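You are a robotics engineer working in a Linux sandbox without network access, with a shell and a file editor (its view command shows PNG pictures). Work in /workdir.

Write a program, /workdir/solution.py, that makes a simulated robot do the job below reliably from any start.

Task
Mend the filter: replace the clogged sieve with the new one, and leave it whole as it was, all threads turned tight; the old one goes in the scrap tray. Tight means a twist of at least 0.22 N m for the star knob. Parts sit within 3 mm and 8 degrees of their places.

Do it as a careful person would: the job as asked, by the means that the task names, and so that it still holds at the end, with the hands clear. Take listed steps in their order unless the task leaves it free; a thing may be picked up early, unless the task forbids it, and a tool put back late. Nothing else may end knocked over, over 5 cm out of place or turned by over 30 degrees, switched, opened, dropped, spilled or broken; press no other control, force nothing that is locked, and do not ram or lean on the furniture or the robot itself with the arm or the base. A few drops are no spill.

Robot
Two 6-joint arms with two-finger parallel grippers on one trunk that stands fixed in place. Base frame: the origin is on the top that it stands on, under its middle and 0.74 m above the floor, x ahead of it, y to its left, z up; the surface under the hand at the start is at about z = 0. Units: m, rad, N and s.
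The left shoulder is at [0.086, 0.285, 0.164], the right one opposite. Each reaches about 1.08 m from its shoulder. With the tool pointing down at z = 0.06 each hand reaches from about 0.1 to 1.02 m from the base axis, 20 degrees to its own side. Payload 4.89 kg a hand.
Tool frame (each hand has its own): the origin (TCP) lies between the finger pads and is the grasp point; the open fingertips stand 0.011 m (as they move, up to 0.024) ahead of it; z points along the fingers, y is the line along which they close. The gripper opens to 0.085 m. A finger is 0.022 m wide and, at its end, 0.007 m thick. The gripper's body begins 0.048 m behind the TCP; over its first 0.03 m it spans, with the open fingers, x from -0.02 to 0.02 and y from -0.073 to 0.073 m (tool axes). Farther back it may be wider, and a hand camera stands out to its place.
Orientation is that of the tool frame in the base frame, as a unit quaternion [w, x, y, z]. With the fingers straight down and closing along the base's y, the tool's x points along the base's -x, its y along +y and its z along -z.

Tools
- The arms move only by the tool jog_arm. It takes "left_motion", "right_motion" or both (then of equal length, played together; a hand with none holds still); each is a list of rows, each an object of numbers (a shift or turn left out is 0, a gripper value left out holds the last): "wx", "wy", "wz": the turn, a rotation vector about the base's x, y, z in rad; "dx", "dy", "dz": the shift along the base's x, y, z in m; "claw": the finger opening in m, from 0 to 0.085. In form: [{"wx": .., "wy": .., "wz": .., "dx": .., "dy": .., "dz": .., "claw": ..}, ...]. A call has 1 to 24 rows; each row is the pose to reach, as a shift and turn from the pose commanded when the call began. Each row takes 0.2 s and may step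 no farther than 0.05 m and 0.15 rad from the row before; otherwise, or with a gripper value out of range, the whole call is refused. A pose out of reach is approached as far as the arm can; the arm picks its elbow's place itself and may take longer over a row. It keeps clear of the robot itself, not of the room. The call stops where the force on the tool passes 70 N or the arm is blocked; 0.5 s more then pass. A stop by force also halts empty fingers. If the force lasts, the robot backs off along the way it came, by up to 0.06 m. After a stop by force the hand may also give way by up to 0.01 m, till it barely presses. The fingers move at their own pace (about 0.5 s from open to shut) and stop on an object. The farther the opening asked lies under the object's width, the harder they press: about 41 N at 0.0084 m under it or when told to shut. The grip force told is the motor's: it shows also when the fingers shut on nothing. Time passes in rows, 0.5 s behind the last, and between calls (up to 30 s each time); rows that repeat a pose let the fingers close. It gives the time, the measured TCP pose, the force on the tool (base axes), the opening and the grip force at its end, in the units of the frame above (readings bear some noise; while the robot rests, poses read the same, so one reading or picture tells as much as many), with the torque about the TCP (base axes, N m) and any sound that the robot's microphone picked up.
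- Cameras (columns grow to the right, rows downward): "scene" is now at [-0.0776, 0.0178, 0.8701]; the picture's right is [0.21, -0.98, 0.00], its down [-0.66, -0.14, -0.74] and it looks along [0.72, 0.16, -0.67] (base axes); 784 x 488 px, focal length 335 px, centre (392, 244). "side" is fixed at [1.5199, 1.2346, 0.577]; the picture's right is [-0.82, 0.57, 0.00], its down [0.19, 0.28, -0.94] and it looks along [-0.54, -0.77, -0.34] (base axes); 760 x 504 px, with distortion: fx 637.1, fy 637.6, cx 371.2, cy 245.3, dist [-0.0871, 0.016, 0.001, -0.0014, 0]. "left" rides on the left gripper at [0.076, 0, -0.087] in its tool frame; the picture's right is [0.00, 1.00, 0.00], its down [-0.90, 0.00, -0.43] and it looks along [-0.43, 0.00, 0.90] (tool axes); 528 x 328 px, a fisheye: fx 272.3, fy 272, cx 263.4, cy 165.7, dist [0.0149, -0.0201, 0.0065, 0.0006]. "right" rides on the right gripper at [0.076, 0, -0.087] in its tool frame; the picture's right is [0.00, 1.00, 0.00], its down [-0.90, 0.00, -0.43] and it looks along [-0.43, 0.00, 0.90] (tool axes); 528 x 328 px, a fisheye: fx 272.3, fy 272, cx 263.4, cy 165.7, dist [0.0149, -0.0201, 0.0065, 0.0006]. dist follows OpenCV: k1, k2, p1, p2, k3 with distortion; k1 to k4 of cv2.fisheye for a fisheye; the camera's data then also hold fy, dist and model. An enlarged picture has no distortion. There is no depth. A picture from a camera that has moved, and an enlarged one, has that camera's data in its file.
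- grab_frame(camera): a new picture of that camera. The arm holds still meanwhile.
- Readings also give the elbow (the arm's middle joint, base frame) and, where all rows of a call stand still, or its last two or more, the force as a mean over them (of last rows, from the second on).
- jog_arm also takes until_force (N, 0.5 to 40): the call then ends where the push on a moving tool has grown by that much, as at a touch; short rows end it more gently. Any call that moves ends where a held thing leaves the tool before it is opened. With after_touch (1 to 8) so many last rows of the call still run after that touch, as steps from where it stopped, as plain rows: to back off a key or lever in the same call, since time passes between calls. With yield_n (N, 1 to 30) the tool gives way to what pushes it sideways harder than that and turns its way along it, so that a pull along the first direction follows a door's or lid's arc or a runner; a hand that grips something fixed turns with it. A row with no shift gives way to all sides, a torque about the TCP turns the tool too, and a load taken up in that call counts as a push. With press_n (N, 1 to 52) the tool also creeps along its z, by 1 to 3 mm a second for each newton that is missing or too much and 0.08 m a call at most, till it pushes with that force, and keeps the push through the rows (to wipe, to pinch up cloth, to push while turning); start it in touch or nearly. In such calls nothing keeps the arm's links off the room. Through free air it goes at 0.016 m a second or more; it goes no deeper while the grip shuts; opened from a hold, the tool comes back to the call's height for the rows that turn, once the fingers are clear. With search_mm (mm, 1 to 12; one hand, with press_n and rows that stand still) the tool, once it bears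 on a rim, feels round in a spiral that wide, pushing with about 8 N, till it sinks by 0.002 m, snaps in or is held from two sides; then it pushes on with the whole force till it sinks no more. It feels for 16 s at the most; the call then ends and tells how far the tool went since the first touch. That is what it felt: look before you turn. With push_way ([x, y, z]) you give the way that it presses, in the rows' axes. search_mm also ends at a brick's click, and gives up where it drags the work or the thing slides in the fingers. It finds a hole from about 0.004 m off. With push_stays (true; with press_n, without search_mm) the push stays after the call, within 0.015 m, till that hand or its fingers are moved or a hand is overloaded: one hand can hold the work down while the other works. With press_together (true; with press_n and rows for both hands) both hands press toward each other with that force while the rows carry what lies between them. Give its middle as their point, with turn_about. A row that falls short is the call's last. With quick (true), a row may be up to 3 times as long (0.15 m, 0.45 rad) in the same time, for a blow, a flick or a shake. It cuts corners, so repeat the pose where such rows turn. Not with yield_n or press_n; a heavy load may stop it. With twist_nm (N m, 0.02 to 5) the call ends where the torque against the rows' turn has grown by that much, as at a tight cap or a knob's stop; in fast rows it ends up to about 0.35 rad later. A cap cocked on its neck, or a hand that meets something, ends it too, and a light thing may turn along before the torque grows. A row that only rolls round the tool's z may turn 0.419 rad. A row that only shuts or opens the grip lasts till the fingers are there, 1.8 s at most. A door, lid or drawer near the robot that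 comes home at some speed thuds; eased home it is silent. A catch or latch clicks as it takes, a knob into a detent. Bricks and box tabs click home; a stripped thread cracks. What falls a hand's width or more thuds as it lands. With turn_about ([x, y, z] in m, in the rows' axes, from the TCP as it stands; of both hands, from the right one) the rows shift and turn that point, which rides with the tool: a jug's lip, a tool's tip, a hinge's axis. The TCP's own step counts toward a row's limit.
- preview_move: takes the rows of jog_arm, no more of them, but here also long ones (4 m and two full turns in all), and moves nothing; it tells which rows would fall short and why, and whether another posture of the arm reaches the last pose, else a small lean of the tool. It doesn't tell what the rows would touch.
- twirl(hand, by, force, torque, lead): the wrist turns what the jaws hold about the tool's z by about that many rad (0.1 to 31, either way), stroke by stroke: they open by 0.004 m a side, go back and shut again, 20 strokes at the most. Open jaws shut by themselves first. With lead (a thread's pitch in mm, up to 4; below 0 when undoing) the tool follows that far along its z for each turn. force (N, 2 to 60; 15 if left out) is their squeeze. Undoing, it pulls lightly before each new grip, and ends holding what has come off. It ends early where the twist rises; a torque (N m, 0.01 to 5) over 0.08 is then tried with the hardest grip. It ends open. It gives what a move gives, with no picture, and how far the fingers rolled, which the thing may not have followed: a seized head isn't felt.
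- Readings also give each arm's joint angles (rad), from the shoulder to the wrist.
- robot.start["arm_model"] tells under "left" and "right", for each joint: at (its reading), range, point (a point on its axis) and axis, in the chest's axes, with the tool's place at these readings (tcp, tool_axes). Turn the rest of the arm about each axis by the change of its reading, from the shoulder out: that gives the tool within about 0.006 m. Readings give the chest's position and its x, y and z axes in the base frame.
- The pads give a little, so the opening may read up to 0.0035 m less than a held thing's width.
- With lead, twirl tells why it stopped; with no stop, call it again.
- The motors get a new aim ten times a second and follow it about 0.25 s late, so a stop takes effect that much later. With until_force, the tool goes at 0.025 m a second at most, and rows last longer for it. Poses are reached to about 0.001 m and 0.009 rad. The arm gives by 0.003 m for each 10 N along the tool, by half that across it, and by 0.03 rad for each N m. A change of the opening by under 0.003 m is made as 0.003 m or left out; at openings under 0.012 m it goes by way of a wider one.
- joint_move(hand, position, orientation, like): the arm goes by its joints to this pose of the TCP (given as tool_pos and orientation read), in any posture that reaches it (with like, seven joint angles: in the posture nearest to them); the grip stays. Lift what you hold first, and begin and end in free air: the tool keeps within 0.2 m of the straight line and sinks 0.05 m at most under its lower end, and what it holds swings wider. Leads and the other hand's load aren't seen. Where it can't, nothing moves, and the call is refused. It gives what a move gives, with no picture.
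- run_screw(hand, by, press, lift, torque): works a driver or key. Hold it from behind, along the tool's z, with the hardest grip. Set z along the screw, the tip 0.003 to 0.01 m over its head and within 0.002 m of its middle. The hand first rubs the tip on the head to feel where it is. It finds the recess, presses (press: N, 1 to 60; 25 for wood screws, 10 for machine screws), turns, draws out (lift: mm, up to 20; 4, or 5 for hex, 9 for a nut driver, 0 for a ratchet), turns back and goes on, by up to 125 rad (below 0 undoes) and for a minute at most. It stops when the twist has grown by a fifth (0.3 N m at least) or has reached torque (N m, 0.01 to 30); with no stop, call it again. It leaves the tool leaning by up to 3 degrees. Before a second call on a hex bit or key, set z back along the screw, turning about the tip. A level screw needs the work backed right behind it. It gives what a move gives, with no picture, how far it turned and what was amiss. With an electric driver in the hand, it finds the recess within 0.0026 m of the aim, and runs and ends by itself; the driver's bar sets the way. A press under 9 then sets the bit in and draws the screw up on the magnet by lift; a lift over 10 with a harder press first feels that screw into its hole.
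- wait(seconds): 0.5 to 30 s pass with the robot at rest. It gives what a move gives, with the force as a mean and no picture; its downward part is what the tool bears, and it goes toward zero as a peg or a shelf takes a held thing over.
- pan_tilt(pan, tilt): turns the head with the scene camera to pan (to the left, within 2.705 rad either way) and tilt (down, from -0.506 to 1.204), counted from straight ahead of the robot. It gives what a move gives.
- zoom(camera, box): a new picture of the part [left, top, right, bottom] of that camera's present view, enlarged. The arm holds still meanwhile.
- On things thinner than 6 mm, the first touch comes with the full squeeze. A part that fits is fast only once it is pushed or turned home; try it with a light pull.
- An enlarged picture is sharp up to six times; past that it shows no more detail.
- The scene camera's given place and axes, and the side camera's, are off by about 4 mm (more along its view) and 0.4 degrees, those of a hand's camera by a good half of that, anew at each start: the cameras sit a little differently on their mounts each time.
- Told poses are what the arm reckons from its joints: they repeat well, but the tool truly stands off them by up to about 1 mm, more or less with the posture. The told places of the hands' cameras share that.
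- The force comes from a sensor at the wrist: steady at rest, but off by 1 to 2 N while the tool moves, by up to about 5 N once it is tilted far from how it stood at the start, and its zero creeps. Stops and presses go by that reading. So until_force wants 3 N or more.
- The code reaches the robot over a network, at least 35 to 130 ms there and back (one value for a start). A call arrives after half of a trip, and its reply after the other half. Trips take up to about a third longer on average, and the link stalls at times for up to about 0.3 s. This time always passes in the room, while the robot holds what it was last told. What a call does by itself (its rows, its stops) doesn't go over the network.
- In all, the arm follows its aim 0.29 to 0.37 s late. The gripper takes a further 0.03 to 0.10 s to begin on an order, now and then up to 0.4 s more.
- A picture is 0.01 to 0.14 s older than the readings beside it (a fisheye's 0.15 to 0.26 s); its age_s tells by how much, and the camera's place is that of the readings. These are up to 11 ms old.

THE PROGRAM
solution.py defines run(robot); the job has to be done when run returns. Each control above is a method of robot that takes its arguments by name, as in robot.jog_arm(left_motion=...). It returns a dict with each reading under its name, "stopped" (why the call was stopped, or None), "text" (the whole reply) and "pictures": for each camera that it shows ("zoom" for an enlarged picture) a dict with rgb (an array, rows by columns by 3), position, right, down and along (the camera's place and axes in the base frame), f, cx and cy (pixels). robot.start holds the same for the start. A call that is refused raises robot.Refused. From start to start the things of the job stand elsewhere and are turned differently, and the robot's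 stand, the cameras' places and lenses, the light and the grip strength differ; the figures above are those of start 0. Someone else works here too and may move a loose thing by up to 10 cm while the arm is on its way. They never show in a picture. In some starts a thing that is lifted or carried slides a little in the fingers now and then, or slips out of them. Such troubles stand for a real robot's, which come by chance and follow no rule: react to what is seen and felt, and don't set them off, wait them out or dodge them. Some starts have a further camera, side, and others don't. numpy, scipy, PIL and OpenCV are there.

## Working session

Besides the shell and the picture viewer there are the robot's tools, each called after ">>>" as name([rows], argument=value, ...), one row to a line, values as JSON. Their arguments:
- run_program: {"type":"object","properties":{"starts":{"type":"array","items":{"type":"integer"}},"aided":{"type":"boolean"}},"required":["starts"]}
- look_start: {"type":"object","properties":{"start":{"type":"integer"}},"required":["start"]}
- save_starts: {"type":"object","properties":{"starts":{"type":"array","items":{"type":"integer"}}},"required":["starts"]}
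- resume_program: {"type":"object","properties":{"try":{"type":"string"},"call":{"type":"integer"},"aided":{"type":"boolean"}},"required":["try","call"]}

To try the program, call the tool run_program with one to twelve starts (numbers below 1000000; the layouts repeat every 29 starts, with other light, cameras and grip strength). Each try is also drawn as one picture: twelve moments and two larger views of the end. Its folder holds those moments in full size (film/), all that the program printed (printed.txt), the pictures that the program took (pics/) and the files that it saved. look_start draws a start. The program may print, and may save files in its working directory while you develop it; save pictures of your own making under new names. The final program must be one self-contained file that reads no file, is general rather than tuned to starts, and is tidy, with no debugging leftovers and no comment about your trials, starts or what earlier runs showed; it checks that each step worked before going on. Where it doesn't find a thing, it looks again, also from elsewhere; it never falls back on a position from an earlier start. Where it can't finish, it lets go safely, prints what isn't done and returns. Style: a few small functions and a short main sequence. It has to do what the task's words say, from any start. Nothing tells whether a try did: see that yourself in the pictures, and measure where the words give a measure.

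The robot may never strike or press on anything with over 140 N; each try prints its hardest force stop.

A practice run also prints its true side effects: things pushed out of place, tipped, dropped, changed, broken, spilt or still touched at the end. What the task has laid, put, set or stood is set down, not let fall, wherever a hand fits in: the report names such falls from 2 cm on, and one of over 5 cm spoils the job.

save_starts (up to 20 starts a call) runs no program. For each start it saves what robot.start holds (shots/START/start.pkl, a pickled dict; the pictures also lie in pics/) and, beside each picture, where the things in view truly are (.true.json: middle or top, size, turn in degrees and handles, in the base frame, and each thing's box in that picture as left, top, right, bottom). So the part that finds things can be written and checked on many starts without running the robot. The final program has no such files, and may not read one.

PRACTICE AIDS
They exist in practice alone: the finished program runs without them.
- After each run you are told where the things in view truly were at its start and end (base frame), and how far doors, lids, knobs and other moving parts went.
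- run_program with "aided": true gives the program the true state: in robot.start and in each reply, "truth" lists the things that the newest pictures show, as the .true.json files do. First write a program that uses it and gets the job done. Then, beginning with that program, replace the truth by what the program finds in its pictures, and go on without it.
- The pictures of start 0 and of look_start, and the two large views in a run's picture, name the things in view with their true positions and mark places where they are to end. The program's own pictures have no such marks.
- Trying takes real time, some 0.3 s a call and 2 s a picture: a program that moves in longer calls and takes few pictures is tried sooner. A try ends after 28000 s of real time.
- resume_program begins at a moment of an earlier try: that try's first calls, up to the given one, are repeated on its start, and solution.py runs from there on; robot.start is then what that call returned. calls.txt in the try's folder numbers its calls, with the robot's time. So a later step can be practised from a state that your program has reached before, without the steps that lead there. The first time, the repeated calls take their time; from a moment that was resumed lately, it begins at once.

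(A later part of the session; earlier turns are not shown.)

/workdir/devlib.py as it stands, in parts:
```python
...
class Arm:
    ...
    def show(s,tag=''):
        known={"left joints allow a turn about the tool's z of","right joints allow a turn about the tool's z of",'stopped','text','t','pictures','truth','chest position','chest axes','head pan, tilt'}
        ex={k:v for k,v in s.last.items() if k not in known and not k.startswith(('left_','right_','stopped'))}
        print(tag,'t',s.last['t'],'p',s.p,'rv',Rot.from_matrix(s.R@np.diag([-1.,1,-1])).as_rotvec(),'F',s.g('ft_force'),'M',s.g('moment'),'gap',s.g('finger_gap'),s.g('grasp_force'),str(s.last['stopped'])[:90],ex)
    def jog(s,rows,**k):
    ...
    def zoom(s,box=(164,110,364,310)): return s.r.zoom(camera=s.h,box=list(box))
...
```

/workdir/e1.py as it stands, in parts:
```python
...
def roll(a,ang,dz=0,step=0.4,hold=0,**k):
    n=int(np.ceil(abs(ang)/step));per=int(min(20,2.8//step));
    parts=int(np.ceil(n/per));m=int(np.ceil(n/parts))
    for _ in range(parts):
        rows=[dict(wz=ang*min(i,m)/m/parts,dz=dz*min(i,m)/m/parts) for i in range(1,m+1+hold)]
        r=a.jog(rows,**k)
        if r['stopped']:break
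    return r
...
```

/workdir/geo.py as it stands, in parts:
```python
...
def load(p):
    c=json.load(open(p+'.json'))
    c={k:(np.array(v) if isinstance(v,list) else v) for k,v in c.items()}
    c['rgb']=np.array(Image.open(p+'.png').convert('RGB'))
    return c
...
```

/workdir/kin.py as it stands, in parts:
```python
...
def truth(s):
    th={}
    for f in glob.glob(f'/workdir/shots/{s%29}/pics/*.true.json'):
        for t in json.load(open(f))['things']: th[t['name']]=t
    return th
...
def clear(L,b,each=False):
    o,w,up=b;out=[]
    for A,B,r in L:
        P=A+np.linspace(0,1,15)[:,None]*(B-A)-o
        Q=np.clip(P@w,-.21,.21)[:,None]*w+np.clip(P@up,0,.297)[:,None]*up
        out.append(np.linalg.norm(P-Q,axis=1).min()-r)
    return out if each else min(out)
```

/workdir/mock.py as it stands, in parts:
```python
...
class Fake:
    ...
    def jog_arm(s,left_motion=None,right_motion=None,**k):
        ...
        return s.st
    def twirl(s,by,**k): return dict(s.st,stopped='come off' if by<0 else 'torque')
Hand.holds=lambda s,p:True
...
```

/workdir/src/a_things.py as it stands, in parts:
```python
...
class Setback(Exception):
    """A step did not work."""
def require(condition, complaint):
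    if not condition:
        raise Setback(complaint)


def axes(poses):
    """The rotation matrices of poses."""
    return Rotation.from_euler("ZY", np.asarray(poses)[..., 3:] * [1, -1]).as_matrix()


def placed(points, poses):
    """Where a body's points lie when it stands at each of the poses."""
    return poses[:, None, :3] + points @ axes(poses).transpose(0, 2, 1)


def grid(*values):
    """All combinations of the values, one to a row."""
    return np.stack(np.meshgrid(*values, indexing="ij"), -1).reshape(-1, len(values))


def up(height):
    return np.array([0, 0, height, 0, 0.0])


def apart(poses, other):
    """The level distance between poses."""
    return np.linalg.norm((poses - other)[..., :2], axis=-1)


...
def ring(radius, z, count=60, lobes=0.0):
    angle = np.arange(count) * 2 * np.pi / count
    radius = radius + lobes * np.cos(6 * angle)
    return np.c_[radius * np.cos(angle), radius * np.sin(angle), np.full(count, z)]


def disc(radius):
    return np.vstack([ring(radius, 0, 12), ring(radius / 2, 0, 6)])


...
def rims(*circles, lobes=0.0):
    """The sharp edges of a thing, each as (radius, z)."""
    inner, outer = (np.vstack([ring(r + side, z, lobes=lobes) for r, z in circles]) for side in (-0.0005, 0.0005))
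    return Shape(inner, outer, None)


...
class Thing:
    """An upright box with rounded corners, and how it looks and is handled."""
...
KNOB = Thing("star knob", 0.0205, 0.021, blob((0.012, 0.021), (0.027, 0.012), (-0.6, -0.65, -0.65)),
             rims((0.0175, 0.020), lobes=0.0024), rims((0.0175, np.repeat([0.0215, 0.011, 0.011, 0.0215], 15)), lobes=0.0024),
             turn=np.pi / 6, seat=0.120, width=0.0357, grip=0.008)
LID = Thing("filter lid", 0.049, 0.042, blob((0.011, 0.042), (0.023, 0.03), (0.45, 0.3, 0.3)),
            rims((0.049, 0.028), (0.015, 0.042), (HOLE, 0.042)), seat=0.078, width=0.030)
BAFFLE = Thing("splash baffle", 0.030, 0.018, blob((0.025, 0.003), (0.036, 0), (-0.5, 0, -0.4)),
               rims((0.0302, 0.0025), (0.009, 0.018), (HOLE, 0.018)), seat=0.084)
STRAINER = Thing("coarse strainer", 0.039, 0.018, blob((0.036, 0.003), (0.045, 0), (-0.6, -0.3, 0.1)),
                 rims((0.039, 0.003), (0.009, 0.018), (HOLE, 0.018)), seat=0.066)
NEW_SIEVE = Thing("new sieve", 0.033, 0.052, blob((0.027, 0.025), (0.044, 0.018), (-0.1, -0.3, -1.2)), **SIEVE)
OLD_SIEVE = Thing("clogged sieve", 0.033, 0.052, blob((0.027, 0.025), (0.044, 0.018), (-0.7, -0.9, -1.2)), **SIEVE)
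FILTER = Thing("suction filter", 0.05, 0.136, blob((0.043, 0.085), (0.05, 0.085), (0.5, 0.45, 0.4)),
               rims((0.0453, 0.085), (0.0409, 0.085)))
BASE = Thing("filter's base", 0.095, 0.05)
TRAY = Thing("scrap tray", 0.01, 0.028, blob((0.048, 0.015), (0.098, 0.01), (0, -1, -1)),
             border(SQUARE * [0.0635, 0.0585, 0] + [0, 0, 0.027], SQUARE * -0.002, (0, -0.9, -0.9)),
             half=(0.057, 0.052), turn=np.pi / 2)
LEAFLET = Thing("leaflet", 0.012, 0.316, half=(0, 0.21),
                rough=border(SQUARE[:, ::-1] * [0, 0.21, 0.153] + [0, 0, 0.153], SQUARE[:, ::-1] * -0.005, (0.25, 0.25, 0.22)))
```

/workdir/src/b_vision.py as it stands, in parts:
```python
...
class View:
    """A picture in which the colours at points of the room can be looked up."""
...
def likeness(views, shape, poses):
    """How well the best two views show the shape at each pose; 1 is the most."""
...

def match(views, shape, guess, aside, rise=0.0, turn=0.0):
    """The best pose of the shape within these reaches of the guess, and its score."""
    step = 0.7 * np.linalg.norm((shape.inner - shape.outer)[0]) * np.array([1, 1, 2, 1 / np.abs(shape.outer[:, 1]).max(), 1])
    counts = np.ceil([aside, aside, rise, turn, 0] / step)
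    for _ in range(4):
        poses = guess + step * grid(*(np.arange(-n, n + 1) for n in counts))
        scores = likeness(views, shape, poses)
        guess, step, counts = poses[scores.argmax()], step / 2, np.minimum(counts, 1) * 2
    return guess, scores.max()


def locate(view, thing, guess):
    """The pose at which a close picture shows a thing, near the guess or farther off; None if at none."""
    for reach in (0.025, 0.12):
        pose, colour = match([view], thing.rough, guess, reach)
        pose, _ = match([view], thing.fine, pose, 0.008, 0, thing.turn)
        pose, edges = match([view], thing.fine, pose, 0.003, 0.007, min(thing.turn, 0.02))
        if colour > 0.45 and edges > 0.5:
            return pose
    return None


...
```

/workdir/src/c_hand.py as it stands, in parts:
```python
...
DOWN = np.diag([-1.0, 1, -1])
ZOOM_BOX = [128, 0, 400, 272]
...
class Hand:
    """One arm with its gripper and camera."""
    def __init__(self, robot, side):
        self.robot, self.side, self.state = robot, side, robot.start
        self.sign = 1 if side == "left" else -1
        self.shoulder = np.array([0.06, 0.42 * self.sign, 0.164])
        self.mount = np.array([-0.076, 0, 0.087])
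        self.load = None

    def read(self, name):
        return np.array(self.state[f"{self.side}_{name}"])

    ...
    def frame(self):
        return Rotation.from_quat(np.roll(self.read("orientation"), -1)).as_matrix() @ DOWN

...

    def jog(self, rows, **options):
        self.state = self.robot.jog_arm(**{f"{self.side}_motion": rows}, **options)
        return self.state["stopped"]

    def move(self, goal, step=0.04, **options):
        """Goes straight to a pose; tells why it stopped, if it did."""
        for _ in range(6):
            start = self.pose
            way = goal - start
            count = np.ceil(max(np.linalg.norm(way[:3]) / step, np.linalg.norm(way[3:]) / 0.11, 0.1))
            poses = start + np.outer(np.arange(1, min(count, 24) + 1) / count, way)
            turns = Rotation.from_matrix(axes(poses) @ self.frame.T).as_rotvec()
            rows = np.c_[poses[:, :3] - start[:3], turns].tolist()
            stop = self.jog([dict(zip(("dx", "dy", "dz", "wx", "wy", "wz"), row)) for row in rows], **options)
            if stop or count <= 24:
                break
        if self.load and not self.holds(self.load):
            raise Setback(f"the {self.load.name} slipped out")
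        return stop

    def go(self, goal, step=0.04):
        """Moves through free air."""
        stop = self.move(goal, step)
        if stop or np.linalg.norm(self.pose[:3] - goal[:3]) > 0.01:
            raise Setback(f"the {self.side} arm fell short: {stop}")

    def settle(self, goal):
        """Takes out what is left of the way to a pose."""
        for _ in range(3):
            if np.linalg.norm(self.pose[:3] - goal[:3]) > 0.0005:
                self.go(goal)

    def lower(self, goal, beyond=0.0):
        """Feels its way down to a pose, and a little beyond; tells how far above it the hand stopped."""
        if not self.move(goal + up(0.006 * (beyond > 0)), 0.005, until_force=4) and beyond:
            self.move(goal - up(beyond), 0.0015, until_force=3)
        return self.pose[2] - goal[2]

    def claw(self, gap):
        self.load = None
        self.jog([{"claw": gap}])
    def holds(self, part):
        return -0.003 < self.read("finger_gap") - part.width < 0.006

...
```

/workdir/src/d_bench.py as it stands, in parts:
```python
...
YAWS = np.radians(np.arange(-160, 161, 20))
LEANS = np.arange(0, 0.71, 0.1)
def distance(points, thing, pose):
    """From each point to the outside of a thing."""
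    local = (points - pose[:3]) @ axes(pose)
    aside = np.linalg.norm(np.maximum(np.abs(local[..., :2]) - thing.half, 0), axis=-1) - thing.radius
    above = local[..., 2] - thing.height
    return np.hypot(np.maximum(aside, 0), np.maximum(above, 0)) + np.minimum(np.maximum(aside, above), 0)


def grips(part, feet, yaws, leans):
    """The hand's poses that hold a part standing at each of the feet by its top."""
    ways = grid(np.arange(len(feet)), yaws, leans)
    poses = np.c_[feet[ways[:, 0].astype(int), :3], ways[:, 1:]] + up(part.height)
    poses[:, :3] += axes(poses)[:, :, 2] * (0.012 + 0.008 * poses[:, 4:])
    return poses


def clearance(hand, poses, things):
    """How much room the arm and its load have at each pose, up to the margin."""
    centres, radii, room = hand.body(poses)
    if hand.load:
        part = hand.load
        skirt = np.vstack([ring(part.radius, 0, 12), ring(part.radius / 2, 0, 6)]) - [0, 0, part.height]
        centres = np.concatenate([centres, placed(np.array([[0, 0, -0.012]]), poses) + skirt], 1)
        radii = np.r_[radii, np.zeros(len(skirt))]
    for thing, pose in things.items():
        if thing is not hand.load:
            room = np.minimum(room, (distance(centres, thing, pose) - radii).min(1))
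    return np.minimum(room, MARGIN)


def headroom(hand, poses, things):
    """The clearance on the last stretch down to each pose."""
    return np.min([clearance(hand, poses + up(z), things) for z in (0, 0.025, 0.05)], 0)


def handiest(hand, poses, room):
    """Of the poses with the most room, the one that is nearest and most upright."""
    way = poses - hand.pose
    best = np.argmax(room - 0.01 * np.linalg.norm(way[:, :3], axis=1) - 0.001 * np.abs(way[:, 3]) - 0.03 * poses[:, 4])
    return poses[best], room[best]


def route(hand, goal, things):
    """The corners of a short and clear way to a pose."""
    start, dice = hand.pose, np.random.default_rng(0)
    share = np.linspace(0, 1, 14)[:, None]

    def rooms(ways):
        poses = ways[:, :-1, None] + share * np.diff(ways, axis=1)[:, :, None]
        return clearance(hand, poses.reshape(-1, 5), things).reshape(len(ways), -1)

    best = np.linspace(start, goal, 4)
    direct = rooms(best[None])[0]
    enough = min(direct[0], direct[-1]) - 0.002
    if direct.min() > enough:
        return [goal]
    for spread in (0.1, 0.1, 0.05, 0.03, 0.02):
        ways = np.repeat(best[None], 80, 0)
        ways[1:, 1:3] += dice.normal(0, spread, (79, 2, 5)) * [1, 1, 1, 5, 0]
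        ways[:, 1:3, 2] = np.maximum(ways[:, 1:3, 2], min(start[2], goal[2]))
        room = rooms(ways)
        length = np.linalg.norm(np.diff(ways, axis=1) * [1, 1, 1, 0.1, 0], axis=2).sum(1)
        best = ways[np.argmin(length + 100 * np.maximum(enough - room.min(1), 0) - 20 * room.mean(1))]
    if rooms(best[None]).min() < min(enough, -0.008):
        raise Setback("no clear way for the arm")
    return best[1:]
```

View /workdir/view/m1.png

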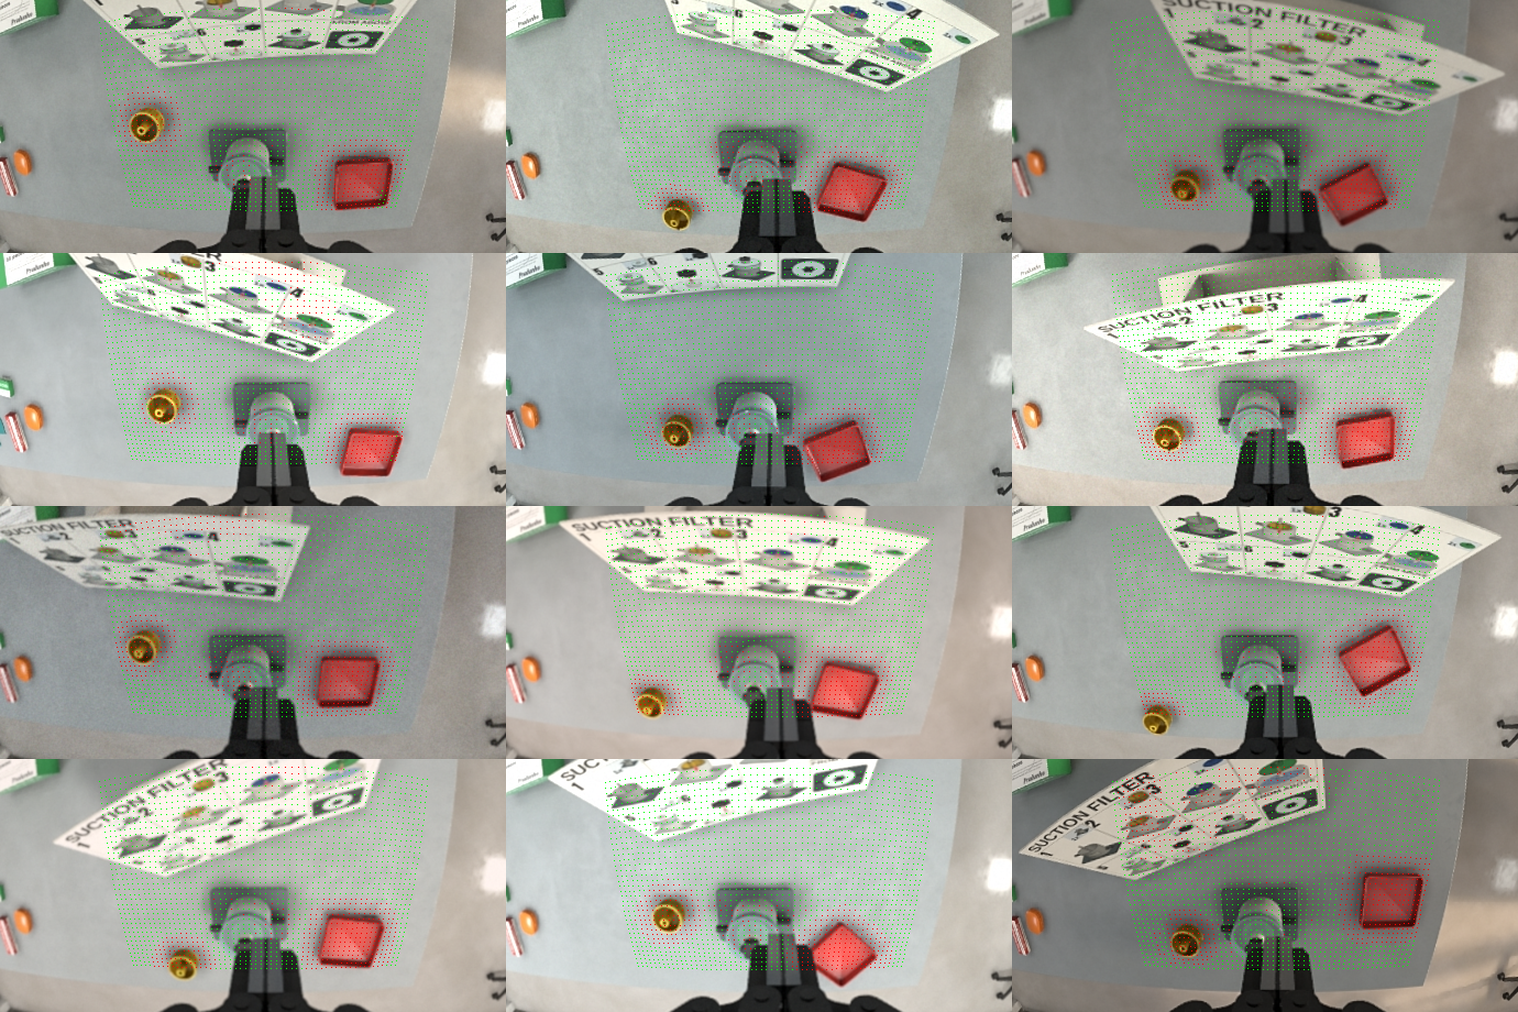

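```bash
cd /workdir && python3 - <<'E'
p='/workdir/src/a_things.py';s=open(p).read()
s=s.replace("rims((0.0175, np.repeat([0.0215","rims((0.0179, np.repeat([0.0215")
open(p,'w').write(s)
p='/workdir/src/b_vision.py';s=open(p).read()
s=s.replace('''def match(views, shape, guess, aside, rise=0.0, turn=0.0):
    """The best pose of the shape within these reaches of the guess, and its score."""
    step = 0.7 * np.linalg.norm((shape.inner - shape.outer)[0]) * np.array([1, 1, 2, 1 / np.abs(shape.outer[:, 1]).max(), 1])''',
'''def blur(shape):
    """How far a shape may be off and still be seen."""
    return 0.7 * np.linalg.norm(shape.inner[0] - shape.outer[0])


def match(views, shape, guess, aside, rise=0.0, turn=0.0):
    """The best pose of the shape within these reaches of the guess, and its score."""
    step = blur(shape) * np.array([1, 1, 2, 1 / shape.outer[:, 1].max(), 1])''')
s=s.replace("pose, 0.008, 0, thing.turn)","pose, blur(thing.rough) + 0.002, 0, thing.turn)").replace("edges > 0.5:","edges > 0.55:")
open(p,'w').write(s)

p='/workdir/src/c_hand.py';s=open(p).read()
s=s[:s.index("    def jog(self")]+'''    def jog(self, rows, **options):
        """Plays rows of motion; tells why they were stopped, if they were."""
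        self.state = self.robot.jog_arm(**{f"{self.side}_motion": rows}, **options)
        require(not self.load or self.holds(self.load), "the part slipped out of the fingers")
        return self.state["stopped"]

    def move(self, goal, step, **options):
        """Goes straight to a pose, by this step for each row."""
        for _ in range(6):
            start = self.pose
            way = goal - start
            count = np.ceil(max(np.linalg.norm(way[:3]) / step, np.linalg.norm(way[3:]) / 0.11, 0.1))
            poses = start + np.outer(np.arange(1, min(count, 24) + 1) / count, way)
            turns = Rotation.from_matrix(axes(poses) @ self.frame.T).as_rotvec()
            rows = np.c_[poses[:, :3] - start[:3], turns].tolist()
            stop = self.jog([dict(zip(("dx", "dy", "dz", "wx", "wy", "wz"), row)) for row in rows], **options)
            if stop or count <= 24:
                break
        return stop

    def go(self, goal, step=0.04):
        """Moves through free air."""
        stop = self.move(goal, step)
        require(not stop and np.linalg.norm(self.pose[:3] - goal[:3]) < 0.01, f"the {self.side} arm fell short")

    def at_height(self, z):
        return self.pose + up(z - self.pose[2])

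    def rise(self, z, step=0.02):
        if self.pose[2] < z:
            self.go(self.at_height(z), step)

    def lower(self, goal, gently=0.0):
        """Feels its way down to a pose, the last stretch gently; tells how far above it the hand stopped."""
        stop = self.pose[2] > goal[2] + gently and self.move(goal + up(gently), 0.005, until_force=4)
        if gently and not stop:
            self.move(self.at_height(goal[2]), 0.0015, until_force=3)
        return self.pose[2] - goal[2]

    def claw(self, gap):
        self.load = None
        self.jog([{"claw": float(gap)}])

    def holds(self, part):
        return -0.003 < self.read("finger_gap") - part.width < 0.005

    def view(self, zoom=True):
        """A picture of the hand's camera, after a moment's rest."""
        self.jog([{}])
        if zoom:
            picture = self.robot.zoom(camera=self.side, box=ZOOM_BOX)["pictures"]["zoom"]
        else:
            picture = self.robot.grab_frame(camera=self.side)["pictures"][self.side]
        return View(picture, self.pose[:3] + self.frame @ self.mount)
'''
s=s.replace('''        self.mount = np.array([-0.076, 0, 0.087])
        self.load = None
''','''        self.mount = np.array([-0.076, 0, 0.087])   # the camera's place
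        self.load, self.lean = None, 0.0            # the part held, and the lean at which it hangs upright
''')
open(p,'w').write(s)

p='/workdir/src/d_bench.py';s=open(p).read()
s=s.replace("(0.012 + 0.008 * poses[:, 4:])","(part.grip + 0.008 * np.abs(poses[:, 4:]))")
s=s.replace('''        part = hand.load
        skirt = np.vstack([ring(part.radius, 0, 12), ring(part.radius / 2, 0, 6)]) - [0, 0, part.height]
        centres = np.concatenate([centres, placed(np.array([[0, 0, -0.012]]), poses) + skirt], 1)
''','''        skirt = disc(hand.load.radius) - [0, 0, hand.load.height]
        centres = np.concatenate([centres, placed(np.array([[0, 0, -hand.load.grip]]), poses) + skirt], 1)
''')
s=s.replace('''        if thing is not hand.load:
            room = np.minimum(room, (distance(centres, thing, pose) - radii).min(1))''','''        room = np.minimum(room, (distance(centres, thing, pose) - radii).min(1))''')
s=s.replace('''    """Of the poses with the most room, the one that is nearest and most upright."""
    way = poses - hand.pose
    best = np.argmax(room - 0.01 * np.linalg.norm(way[:, :3], axis=1) - 0.001 * np.abs(way[:, 3]) - 0.03 * poses[:, 4])
    return poses[best], room[best]''','''    """Among the poses with the most room, the index of the nearest and most upright."""
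    way = poses - hand.pose
    return np.argmax(room - 0.01 * np.linalg.norm(way[:, :3], axis=1) - 0.001 * np.abs(way[:, 3]) - 0.03 * poses[:, 4])''')
s=s.replace('''    if rooms(best[None]).min() < min(enough, -0.008):
        raise Setback("no clear way for the arm")
''','''    require(rooms(best[None]).min() > min(enough, -0.008), "there is no clear way for the arm")
''')
open(p,'w').write(s)
E
cat > src/e_job.py <<'E'


# ---------------------------------------------------------------- the bench

LOOKOUTS = np.array([[0.55, 0, 0.48, 0, 0], [0.65, 0.25, 0.48, 0, 0], [0.65, 0.52, 0.48, 0, 0]])
RIGHT_REST = np.array([0.45, -0.45, 0.45, 0, 0])
BENCH = grid(np.arange(0.5, 1.1, 0.005), np.arange(-0.25, 0.7, 0.005), [0], [0], [0])
LEAFLET_GUESS = np.array([0.67, 0.22, 0, 0, 0.524])
STUD_TOP = 0.134
OVER_STUD = 0.185


class Bench:
    """Keeps track of where things are, by looking with the hands' cameras."""

    def __init__(self, robot):
        self.robot, self.left, self.right = robot, Hand(robot, "left"), Hand(robot, "right")
        self.at = {}
        self.stack = [OLD_SIEVE, STRAINER, BAFFLE, LID, KNOB]
        self.overview, self.shift = [], np.array([0.02, 0.03, 0, 0.1, 0])

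    def obstacles(self, *ignored):
        """The things that stand on the bench, with their poses."""
        things = {thing: pose for thing, pose in self.at.items() if thing not in ignored}
        return {**things, BASE: things[FILTER]} if FILTER in things else things

    def gaps(self, feet, *ignored):
        """From each place on the bench to the nearest thing."""
        return np.min([distance(feet[:, :3] + [0, 0, 0.01], *item) for item in self.obstacles(*ignored).items()], 0)

    def travel(self, hand, goal):
        if np.abs(goal - hand.pose).max() > 0.01:
            for corner in route(hand, goal, self.obstacles()):
                hand.go(corner)

    def scan(self):
        """Takes pictures of the whole bench, from other places than the last time."""
        self.travel(self.right, RIGHT_REST)
        self.overview, self.shift = [], self.shift * -0.8
        for pose in LOOKOUTS:
            self.travel(self.left, pose + self.shift + [0, 0, 0, 0, self.left.lean * bool(self.left.load)])
            self.overview.append(self.left.view(zoom=False))

    def mark(self, thing):
        """What to look for to find a thing, and at which height: the filter is known by its top."""
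        if thing is FILTER and LID in self.stack:
            return self.stack[-1], up(self.stack[-1].seat)
        return thing, up(0)

    def spot(self, thing, rank=0):
        """Notes the likeliest place of a thing in the overview, or a less likely one."""
        mark, height = self.mark(thing)
        scores = likeness(self.overview, mark.rough, BENCH + height) * (self.gaps(BENCH, thing) > 0)
        for _ in range(rank):
            scores[apart(BENCH, BENCH[scores.argmax()]) < 0.05] = 0
        self.at[thing] = BENCH[scores.argmax()]

    def look(self, hand, thing):
        """Brings the camera over a thing and takes a picture."""
        x, y = self.at[thing][:2]
        poses = grid([x], [y], [min(thing.height, 0.1)], YAWS, [hand.lean] if hand.load else LEANS)
        poses[:, :3] += axes(poses) @ [0.06, 0, 0.14]
        self.travel(hand, poses[handiest(hand, poses, clearance(hand, poses, self.obstacles()))])
        return hand.view()

    def find(self, hand, thing):
        """Looks where a thing is now, all over the bench if need be; gives its mark's pose and the picture."""
        mark, height = self.mark(thing)
        for attempt in range(5):
            view, guess = self.look(hand, thing), self.at[thing]
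            pose = locate(view, mark, guess + height)
            if pose is None:
                self.scan()
                self.spot(thing, attempt // 2)
                continue
            self.at[thing] = pose * [1, 1, 0, 1, 0]
            if apart(pose, guess) < 0.025:
                return pose, view
        raise Setback(f"the {thing.name} is not to be seen")

    def survey(self):
        """Lifts both hands clear and finds the leaflet, the tray, the new sieve and the filter."""
        self.at = {}
        for hand in (self.right, self.left):
            hand.claw(0)
            hand.rise(0.48, 0.04)
        self.scan()
        self.at[LEAFLET], score = match(self.overview, LEAFLET.rough, LEAFLET_GUESS, 0.22, 0, 0.5)
        require(score > 0.45, "the leaflet is not to be seen")
        for thing in (TRAY, NEW_SIEVE, FILTER):
            self.spot(thing)
        self.find(self.left, FILTER)

    def calibrate(self):
        """Corrects the left camera's place by looking at the star knob from two opposite sides."""
        hand, seen, frames = self.left, [], []
        knob = self.at[FILTER] * [1, 1, 0, 0, 0] + up(KNOB.seat)
        for side in (1, -1):
            self.travel(hand, knob + [0, side * 0.06, 0.14, side * np.pi / 2, 0])
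            seen.append(locate(hand.view(), KNOB, knob))
            frames.append(hand.frame)
        require(all(pose is not None for pose in seen) and apart(*seen) < 0.02, "the star knob is not to be seen")
        middle = np.array([*np.mean(seen, 0)[:2], KNOB.seat])
        hand.mount += np.mean([(middle - pose[:3]) @ frame for pose, frame in zip(seen, frames)], 0)


# ---------------------------------------------------------------- the job

PARKING = grid(np.arange(-0.3, 0.15, 0.012), np.arange(-0.3, 0.365, 0.012), [0], [0], [0])
TRAY_FLOOR = 0.004
THREAD_TOP = 0.1275
PITCH_MM = 1.25
TIGHT = 0.30


class Job(Bench):
    """The steps that move the parts."""

    def best_grip(self, hand, part, foot, leans):
        """The hand's best pose on a part, and the room that it has there."""
        yaws = foot[3] + np.pi / 3 * np.arange(-3, 4) if part is KNOB else YAWS
        poses = grips(part, foot[None], yaws, leans)
        room = headroom(hand, poses, self.obstacles(FILTER if part in self.stack else part))
        best = handiest(hand, poses, room)
        return poses[best], room[best]

    def grasp(self, hand, part, foot, leans):
        """Comes down on a part from above and shuts the fingers on it."""
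        pose, room = self.best_grip(hand, part, foot, leans)
        require(room > (-0.015 if len(leans) > 1 else 0), f"there is no room to take the {part.name}")
        hand.claw(part.width + (0.012 if part.lean else 0.02))
        self.travel(hand, pose + up(max(0.04, (OVER_STUD - pose[2]) * (part in self.stack))))
        require(hand.lower(pose) < 0.003, f"the hand met something above the {part.name}")
        hand.claw(0)
        require(hand.holds(part), f"the fingers missed the {part.name}")
        hand.lean = pose[4]

    def release(self, hand, z):
        hand.claw(hand.load.width + 0.012)
        hand.rise(z)

    def pick(self, hand, part, leans):
        """Takes a part from the bench."""
        self.find(hand, part)
        self.grasp(hand, part, self.at[part], leans)
        hand.load = part
        del self.at[part]
        hand.rise(hand.pose[2] + 0.05)

    def set_down(self, hand, feet, merit, things):
        """Stands the held part on the best of these places; a place found taken is avoided from then on."""
        part, yaws = hand.load, YAWS[2::3] if len(feet) > 50 else YAWS
        poses = grips(part, feet, yaws, [hand.lean])
        best = handiest(hand, poses, headroom(hand, poses, things) + np.repeat(merit, len(yaws)))
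        pose, foot = poses[best], np.array([*feet[best // len(yaws), :2], 0, poses[best, 3], 0])
        self.travel(hand, pose + up(0.05))
        if not 0.001 < hand.lower(pose - up(0.006), 0.016) < 0.02:
            self.at[Thing("obstacle", 0.01, 0.03)] = foot
            raise Setback(f"the {part.name} found no footing")
        self.at[part] = foot
        self.release(hand, pose[2] + 0.045)

    def park(self, hand):
        """Stands the held part on a bare place near the filter, where the left hand can take it."""
        part, feet = hand.load, self.at[FILTER] * [1, 1, 0, 0, 0] + PARKING
        feet = feet[bare(self.overview, feet, part.radius) & (self.gaps(feet) > part.radius + 0.008)]
        require(len(feet), f"there is no place for the {part.name}")
        room = headroom(self.left, grips(part, feet, YAWS[2::3], [part.lean]), self.obstacles())
        room = np.minimum(room.reshape(len(feet), -1).max(1), self.gaps(feet) - part.radius)
        self.set_down(hand, feet, room - 0.02 * apart(feet, self.at[FILTER]), self.obstacles())

    def bring_near(self, part):
        """Moves a part that the left hand cannot take as it has to, with either hand and any lean."""
        if self.best_grip(self.left, part, self.at[part], [part.lean])[1] > 0.003:
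            return
        hand = max((self.left, self.right), key=lambda hand: self.best_grip(hand, part, self.at[part], LEANS)[1])
        if hand is self.right:
            self.travel(self.left, LOOKOUTS[-1])
        self.pick(hand, part, LEANS)
        self.park(hand)
        self.travel(self.right, RIGHT_REST)

    def twirl(self, turns, **options):
        """Turns the star knob on the stud, gripping it first unless it is held; tells why it stopped."""
        hand = self.left
        if not hand.load:
            self.grasp(hand, KNOB, self.find(hand, FILTER)[0], [0])
        hand.load = None
        hand.state = self.robot.twirl(hand="left", by=2 * np.pi * turns, lead=PITCH_MM * np.sign(turns), **options)
        if not hand.holds(KNOB):
            hand.rise(OVER_STUD)
        return hand.state["stopped"] or ""

    def take(self, part):
        """Gets a part into the left hand, off the stud or from the bench."""
        hand = self.left
        if part not in self.stack:
            self.bring_near(part)
            self.pick(hand, part, [part.lean])
            return
        if part is KNOB:
            require(any("come off" in self.twirl(-2) for _ in range(6)), "the star knob does not come off")
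        else:
            self.find(hand, FILTER)
            self.grasp(hand, part, self.at[FILTER] + up(part.seat), [part.lean])
        hand.load = part
        hand.rise(STUD_TOP + 0.03 + part.height + part.grip, 0.01)
        self.stack.remove(part)

    def held_foot(self, view):
        """Where the picture shows the foot of the part in the left hand."""
        hand, part = self.left, self.left.load
        guess = hand.pose * [1, 1, 1, 1, 0] - [*hand.frame[:, 2] * (part.grip + 0.004), 0, 0] - up(part.height)
        foot, score = match([view], part.held or part.fine, guess, 0.004, 0.008)
        require(score > 0.55, f"the {part.name} sits askew in the fingers")
        return foot

    def thread_on(self, seat):
        """Lowers the held part over the stud till its foot bears at the seat's height."""
        hand, part = self.left, self.left.load
        _, view = self.find(hand, FILTER)
        pose = hand.pose + (self.at[FILTER] - self.held_foot(view)) * [1, 1, 1, 0, 0]
        self.travel(hand, pose + up(STUD_TOP + 0.025))
        self.stack.append(part)
        if hand.lower(pose + up(STUD_TOP - 0.009), 0.014) > 0.0015:
            hand.jog([{}], press_n=5, search_mm=3, push_way=[0, 0, -1])
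        for _ in range(4):
            miss = hand.lower(hand.at_height(pose[2] + seat - 0.005), 0.011) - 0.005
            if miss < 0.003:
                break
        require(abs(miss) < 0.0035, f"the {part.name} did not go down on its seat")

    def set_aside(self, part):
        """Takes a part off the filter and stands it on the bench."""
        if part in self.stack:
            self.take(part)
            self.park(self.left)
        else:
            self.find(self.left, part)

    def scrap(self):
        """Stands the clogged sieve in the tray and looks whether it is there."""
        hand = self.left
        if OLD_SIEVE in self.stack or not self.in_tray():
            self.take(OLD_SIEVE)
            tray, _ = self.find(hand, TRAY)
            shifts = grid(np.linspace(-0.016, 0.016, 5), np.linspace(-0.014, 0.014, 5), [TRAY_FLOOR])
            feet = placed(shifts, self.at[TRAY][None])[0]
            self.set_down(hand, feet, -0.2 * apart(feet[:, :2], tray[:2]), self.obstacles(TRAY))
            require(self.in_tray(), "the clogged sieve is not in the tray")

    def in_tray(self):
        _, view = self.find(self.left, TRAY)
        return match([view], OLD_SIEVE.fine, self.at[TRAY] + up(TRAY_FLOOR), 0.03)[1] > 0.5

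    def fit(self, part):
        """Puts a part on its seat in the filter."""
        self.take(part)
        self.thread_on(part.seat)
        self.release(self.left, OVER_STUD)

    def screw_on(self):
        """Puts the star knob on and turns it till it is tight on the lid."""
        if KNOB not in self.stack:
            self.take(KNOB)
            self.thread_on(THREAD_TOP)
        require(any("torque" in self.twirl(2, torque=TIGHT) for _ in range(6)), "the star knob does not get tight")
        require(self.find(self.left, FILTER)[0][2] < KNOB.seat + 0.004, "the star knob is not down on the lid")

    def withdraw(self):
        for hand, pose in ((self.right, RIGHT_REST), (self.left, LOOKOUTS[-1])):
            self.travel(hand, pose)

    def recover(self):
        """After a setback: lifts the hands clear and stands whatever they hold on the bench."""
        for hand in (self.right, self.left):
            part = hand.load
            if part and not hand.holds(part):
                hand.load = None
                if part not in self.stack:
                    self.at[part] = hand.pose * [1, 1, 0, 0, 0]
            if not hand.load and hand.read("grasp_force") > 5:
                hand.claw(min(hand.read("finger_gap") + 0.012, 0.085))
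            hand.rise(0.23, 0.01)
            if hand.load:
                self.stack = [other for other in self.stack if other is not part]
                self.park(hand)
            self.travel(self.right, RIGHT_REST)

    def persist(self, step, *parts):
        """Tries a step till it works; gives the last setback if it never does."""
        for attempt in range(6):
            try:
                if attempt:
                    self.recover()
                step(*parts)
                return None
            except (Setback, self.robot.Refused) as setback:
                reason = str(setback)
                print(f"Setback: {reason}.")
        return reason

    def let_go(self):
        """Leaves nothing in the hands and both of them clear."""
        self.persist(self.recover)
        for hand in (self.right, self.left):
            if hand.load:
                hand.load = None
                hand.lower(hand.at_height(0.02))
                hand.claw(hand.read("finger_gap") + 0.012)
        self.persist(self.withdraw)


def run(robot):
    job = Job(robot)
    steps = [("find the things", job.survey), ("measure the filter", job.calibrate),
             ("bring the new sieve within reach", job.bring_near, NEW_SIEVE),
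             *((f"take the {part.name} off", job.set_aside, part) for part in (KNOB, LID, BAFFLE, STRAINER)),
             ("put the clogged sieve in the scrap tray", job.scrap),
             *((f"put the {part.name} in", job.fit, part) for part in (NEW_SIEVE, STRAINER, BAFFLE, LID)),
             ("screw the star knob tight", job.screw_on), ("take the hands clear", job.withdraw)]
    for index, (_, *step) in enumerate(steps):
        reason = job.persist(*step)
        if reason:
            job.let_go()
            print(f"Stopped, as {reason}. Not done: {'; '.join(name for name, *_ in steps[index:])}.")
            return
    print("The new sieve is in, the filter is shut tight and the clogged sieve is in the scrap tray.")
E
cat > src/dev_log.py <<'E'

# ======== development only
import pickle, sys, traceback, time
np.set_printoptions(precision=4, suppress=True, linewidth=200)
class Proxy:
    def __init__(s, robot):
        s.r = robot; s.start = robot.start; s.Refused = robot.Refused; s.n = 0; s.truth = {}; s.recs = []; s.f = open('log.txt', 'w'); s.t = 0
        s.note(robot.start)
    def note(s, r):
        s.seen = {t['name']: t for t in r.get('truth', [])}
        s.truth.update(s.seen)
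    def log(s, *a): print(s.n, '%.0f' % s.t, *a, file=s.f, flush=True)
    def __getattr__(s, name):
        def call(**k):
            r = getattr(s.r, name)(**k); s.n += 1; s.t = r.get('t', s.t)
            if r.get('pictures'): s.note(r)
            if name in ('jog_arm', 'twirl', 'wait'):
                h = 'right' if 'right_motion' in k else 'left'
                ex = {a: b for a, b in r.items() if a not in ('stopped', 'text', 't', 'pictures', 'truth', 'chest position', 'chest axes', 'head pan, tilt') and not a.startswith(('left_', 'right_', 'stopped in')) and 'allow' not in a}
                rv = Rotation.from_matrix(Rotation.from_quat(np.roll(r[h + '_orientation'], -1)).as_matrix() @ DOWN).as_euler('ZYX')
                st = (r['stopped'] or '').replace('the force on the tool changed by as much as was asked', 'TOUCH').split('; the commanded')[0].replace('stopped in ', '')
                s.log('SEARCH' if 'search_mm' in k else name[:3], h[0], len(k.get(h + '_motion', [])), np.array(r[h + '_tool_pos']), rv.round(3), r[h + '_ft_force'], r[h + '_moment'][2], r[h + '_finger_gap'], st, ex or '')
            return r
        return call
def traced(cls, names):
    for name in names:
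        def wrap(f, name):
            def g(s, *a, **k):
                P.log('>>', name, *[x.name for x in a if isinstance(x, Thing)])
                return f(s, *a, **k)
            return g
        setattr(cls, name, wrap(getattr(cls, name), name))
traced(Job, 'survey scan calibrate bring_near set_aside park take scrap fit screw_on pick grasp thread_on set_down recover let_go in_tray'.split())
_view, _locate, _match, _held, _run, _require, _lower = Hand.view, locate, match, Job.held_foot, run, require, Hand.lower
def view(s, *a, **k):
    v = _view(s, *a, **k); v.n = P.n
    P.recs.append(dict(kind='view', n=v.n, side=s.side, pose=s.pose, frame=s.frame, mount=s.mount.copy(), load=s.load and s.load.name, truth=dict(P.truth), seen=list(P.seen), gap=s.read('finger_gap')))
    return v
Hand.view = view
SC = []
def match(*a):
    p, s = _match(*a); SC.append(round(float(s), 2)); return p, s
def true(th):
    t = P.seen.get(th.name)
    if t: return np.array([*t.get('top', t.get('centre'))[:2], 0 if th in (FILTER, TRAY) else t['centre'][2] - th.height / 2]), t.get('tilt')
def locate(v, th, guess):
    if SC: P.log('other scores', SC)
    SC.clear(); p = _locate(v, th, guess); T = true(th)
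    P.recs.append(dict(kind='measure', n=v.n, thing=th.name, guess=guess, found=p, scores=list(SC)))
    P.log('LOC', th.name, p, SC, 'moved %.0f' % (1000 * apart(p, guess)) if p is not None else '', *(['err', ((p[:3] - T[0]) * 1000).round(1), 'tilt', T[1]] if T and p is not None else ['true', T] if T else []))
    SC.clear(); return p
def held(s, v):
    th = s.left.load; P.recs.append(dict(kind='held', n=v.n, thing=th.name)); p = _held(s, v); T = true(th); h = s.left
    P.log('HELD', th.name, (((p[:3] + [0, 0, th.height] - h.pose[:3]) @ h.frame + [0, 0, th.grip + .008 * abs(th.lean)]) * 1000).round(1), SC, *(['err', (((p[:3] - T[0]) @ axes(p)) * 1000).round(1), 'tilt', T[1]] if T else []))
    SC.clear(); return p
Job.held_foot = held
def lower(s, goal, gently=0.0):
    r = _lower(s, goal, gently); P.log('low %.1f' % (r * 1000), gently); return r
Hand.lower = lower
_init = Setback.__init__
def init(s, m): P.log('SETBACK', m); _init(s, m)
Setback.__init__ = init
def run(robot):
    global P
    P = Proxy(robot)
    try: _run(P)
    except Exception as e:
        P.log(traceback.format_exc()); print('CRASH', P.n, repr(e))
    P.log('other scores', SC)
    pickle.dump(P.recs, open('recs.pkl', 'wb'))
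E
cat > build.sh <<'E'
#!/bin/bash
cd /workdir; cat src/{a_things,b_vision,c_hand,d_bench,e_job}.py $([ "$1" = dev ] && echo src/dev_log.py) > solution.py; python3 -m py_compile solution.py; wc -l solution.py
E
chmod +x build.sh; ./build.sh dev
python3 - <<'E'
p='/workdir/mock.py';s=open(p).read()
a=s.index("    def twirl(s,by")
s=s[:a]+'''    def twirl(s,by,**k): return dict(s.st,stopped='come off' if by<0 else 'torque',left_finger_gap=.036)
    Refused=KeyError
Hand.holds=lambda s,p:True
Hand.view=lambda s,zoom=True:None
def lower(s,goal,gently=0):
    r={.016:.006,.011:.005}.get(gently,0);s.go(goal+up(r));return r
Hand.lower=lower
def true(thing):
    t=F.th[thing.name];return np.array([*t.get('top',t.get('centre'))[:2],0,np.radians(t['yaw']),0])
def match(v,shape,guess,*a): return (F.leaf if shape is LEAFLET.rough else guess),1
def locate(v,th,guess): return guess
def bare(v,feet,r): return apart(feet,true(NEW_SIEVE))>r+.033
Job.spot=lambda s,thing,rank=0:s.at.__setitem__(thing,true(thing))
_sd=Job.set_down;_init=Job.__init__
def init(s,r): _init(s,r);r.job=s;s.what='';s.log=[]
def sd(s,hand,*a):
    p=hand.load;s.what=p.name[:6];_sd(s,hand,*a);foot=s.at[p];s.log.append(f'{hand.side[0]}:{p.name.split()[0][:3]} {foot[0]:.2f},{foot[1]:.2f}'+(f' L{hand.lean:.2f}' if hand.lean else ''))
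Job.set_down=sd;Job.__init__=init
import io,contextlib
for seed in map(int,sys.argv[1:]) if sys.argv[1:] else range(29):
    F=f=Fake(seed);t0=time.time();o=io.StringIO()
    with contextlib.redirect_stdout(o): run(f)
    print(seed,f.low['left'],f.low['right'][0],'span %.3f'%f.span,f.n,round(f.t),'cpu',round(time.time()-t0),' '.join(f.job.log),'' if o.getvalue().startswith('The new') else o.getvalue()[:300],flush=True)
'''
open(p,'w').write(s)
E
(python3 mock.py $(seq 0 14) > /tmp/m1 2>&1 & python3 mock.py $(seq 15 28) > /tmp/m2 2>&1; wait); cat /tmp/m1 /tmp/m2 | sed 's/np.float64//g'
```

```text
777 solution.py
Traceback (most recent call last):
  File "/workdir/mock.py", line 46, in <module>
    F=f=Fake(seed);t0=time.time();o=io.StringIO()
        ~~~~^^^^^^
  File "/workdir/mock.py", line 12, in __init__
    lf=s.th['leaflet'];o,w,u=kin.board(lf['centre'],lf['yaw']);s.leaf=np.array([*o,np.radians(lf['yaw']-90),LEAFLET_LEAN])
                                                                                                            ^^^^^^^^^^^^
NameError: name 'LEAFLET_LEAN' is not defined. Did you mean: 'LEAFLET_GUESS'?
Traceback (most recent call last):
  File "/workdir/mock.py", line 46, in <module>
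    F=f=Fake(seed);t0=time.time();o=io.StringIO()
        ~~~~^^^^^^
  File "/workdir/mock.py", line 12, in __init__
    lf=s.th['leaflet'];o,w,u=kin.board(lf['centre'],lf['yaw']);s.leaf=np.array([*o,np.radians(lf['yaw']-90),LEAFLET_LEAN])
                                                                                                            ^^^^^^^^^^^^
NameError: name 'LEAFLET_LEAN' is not defined. Did you mean: 'LEAFLET_GUESS'?
```

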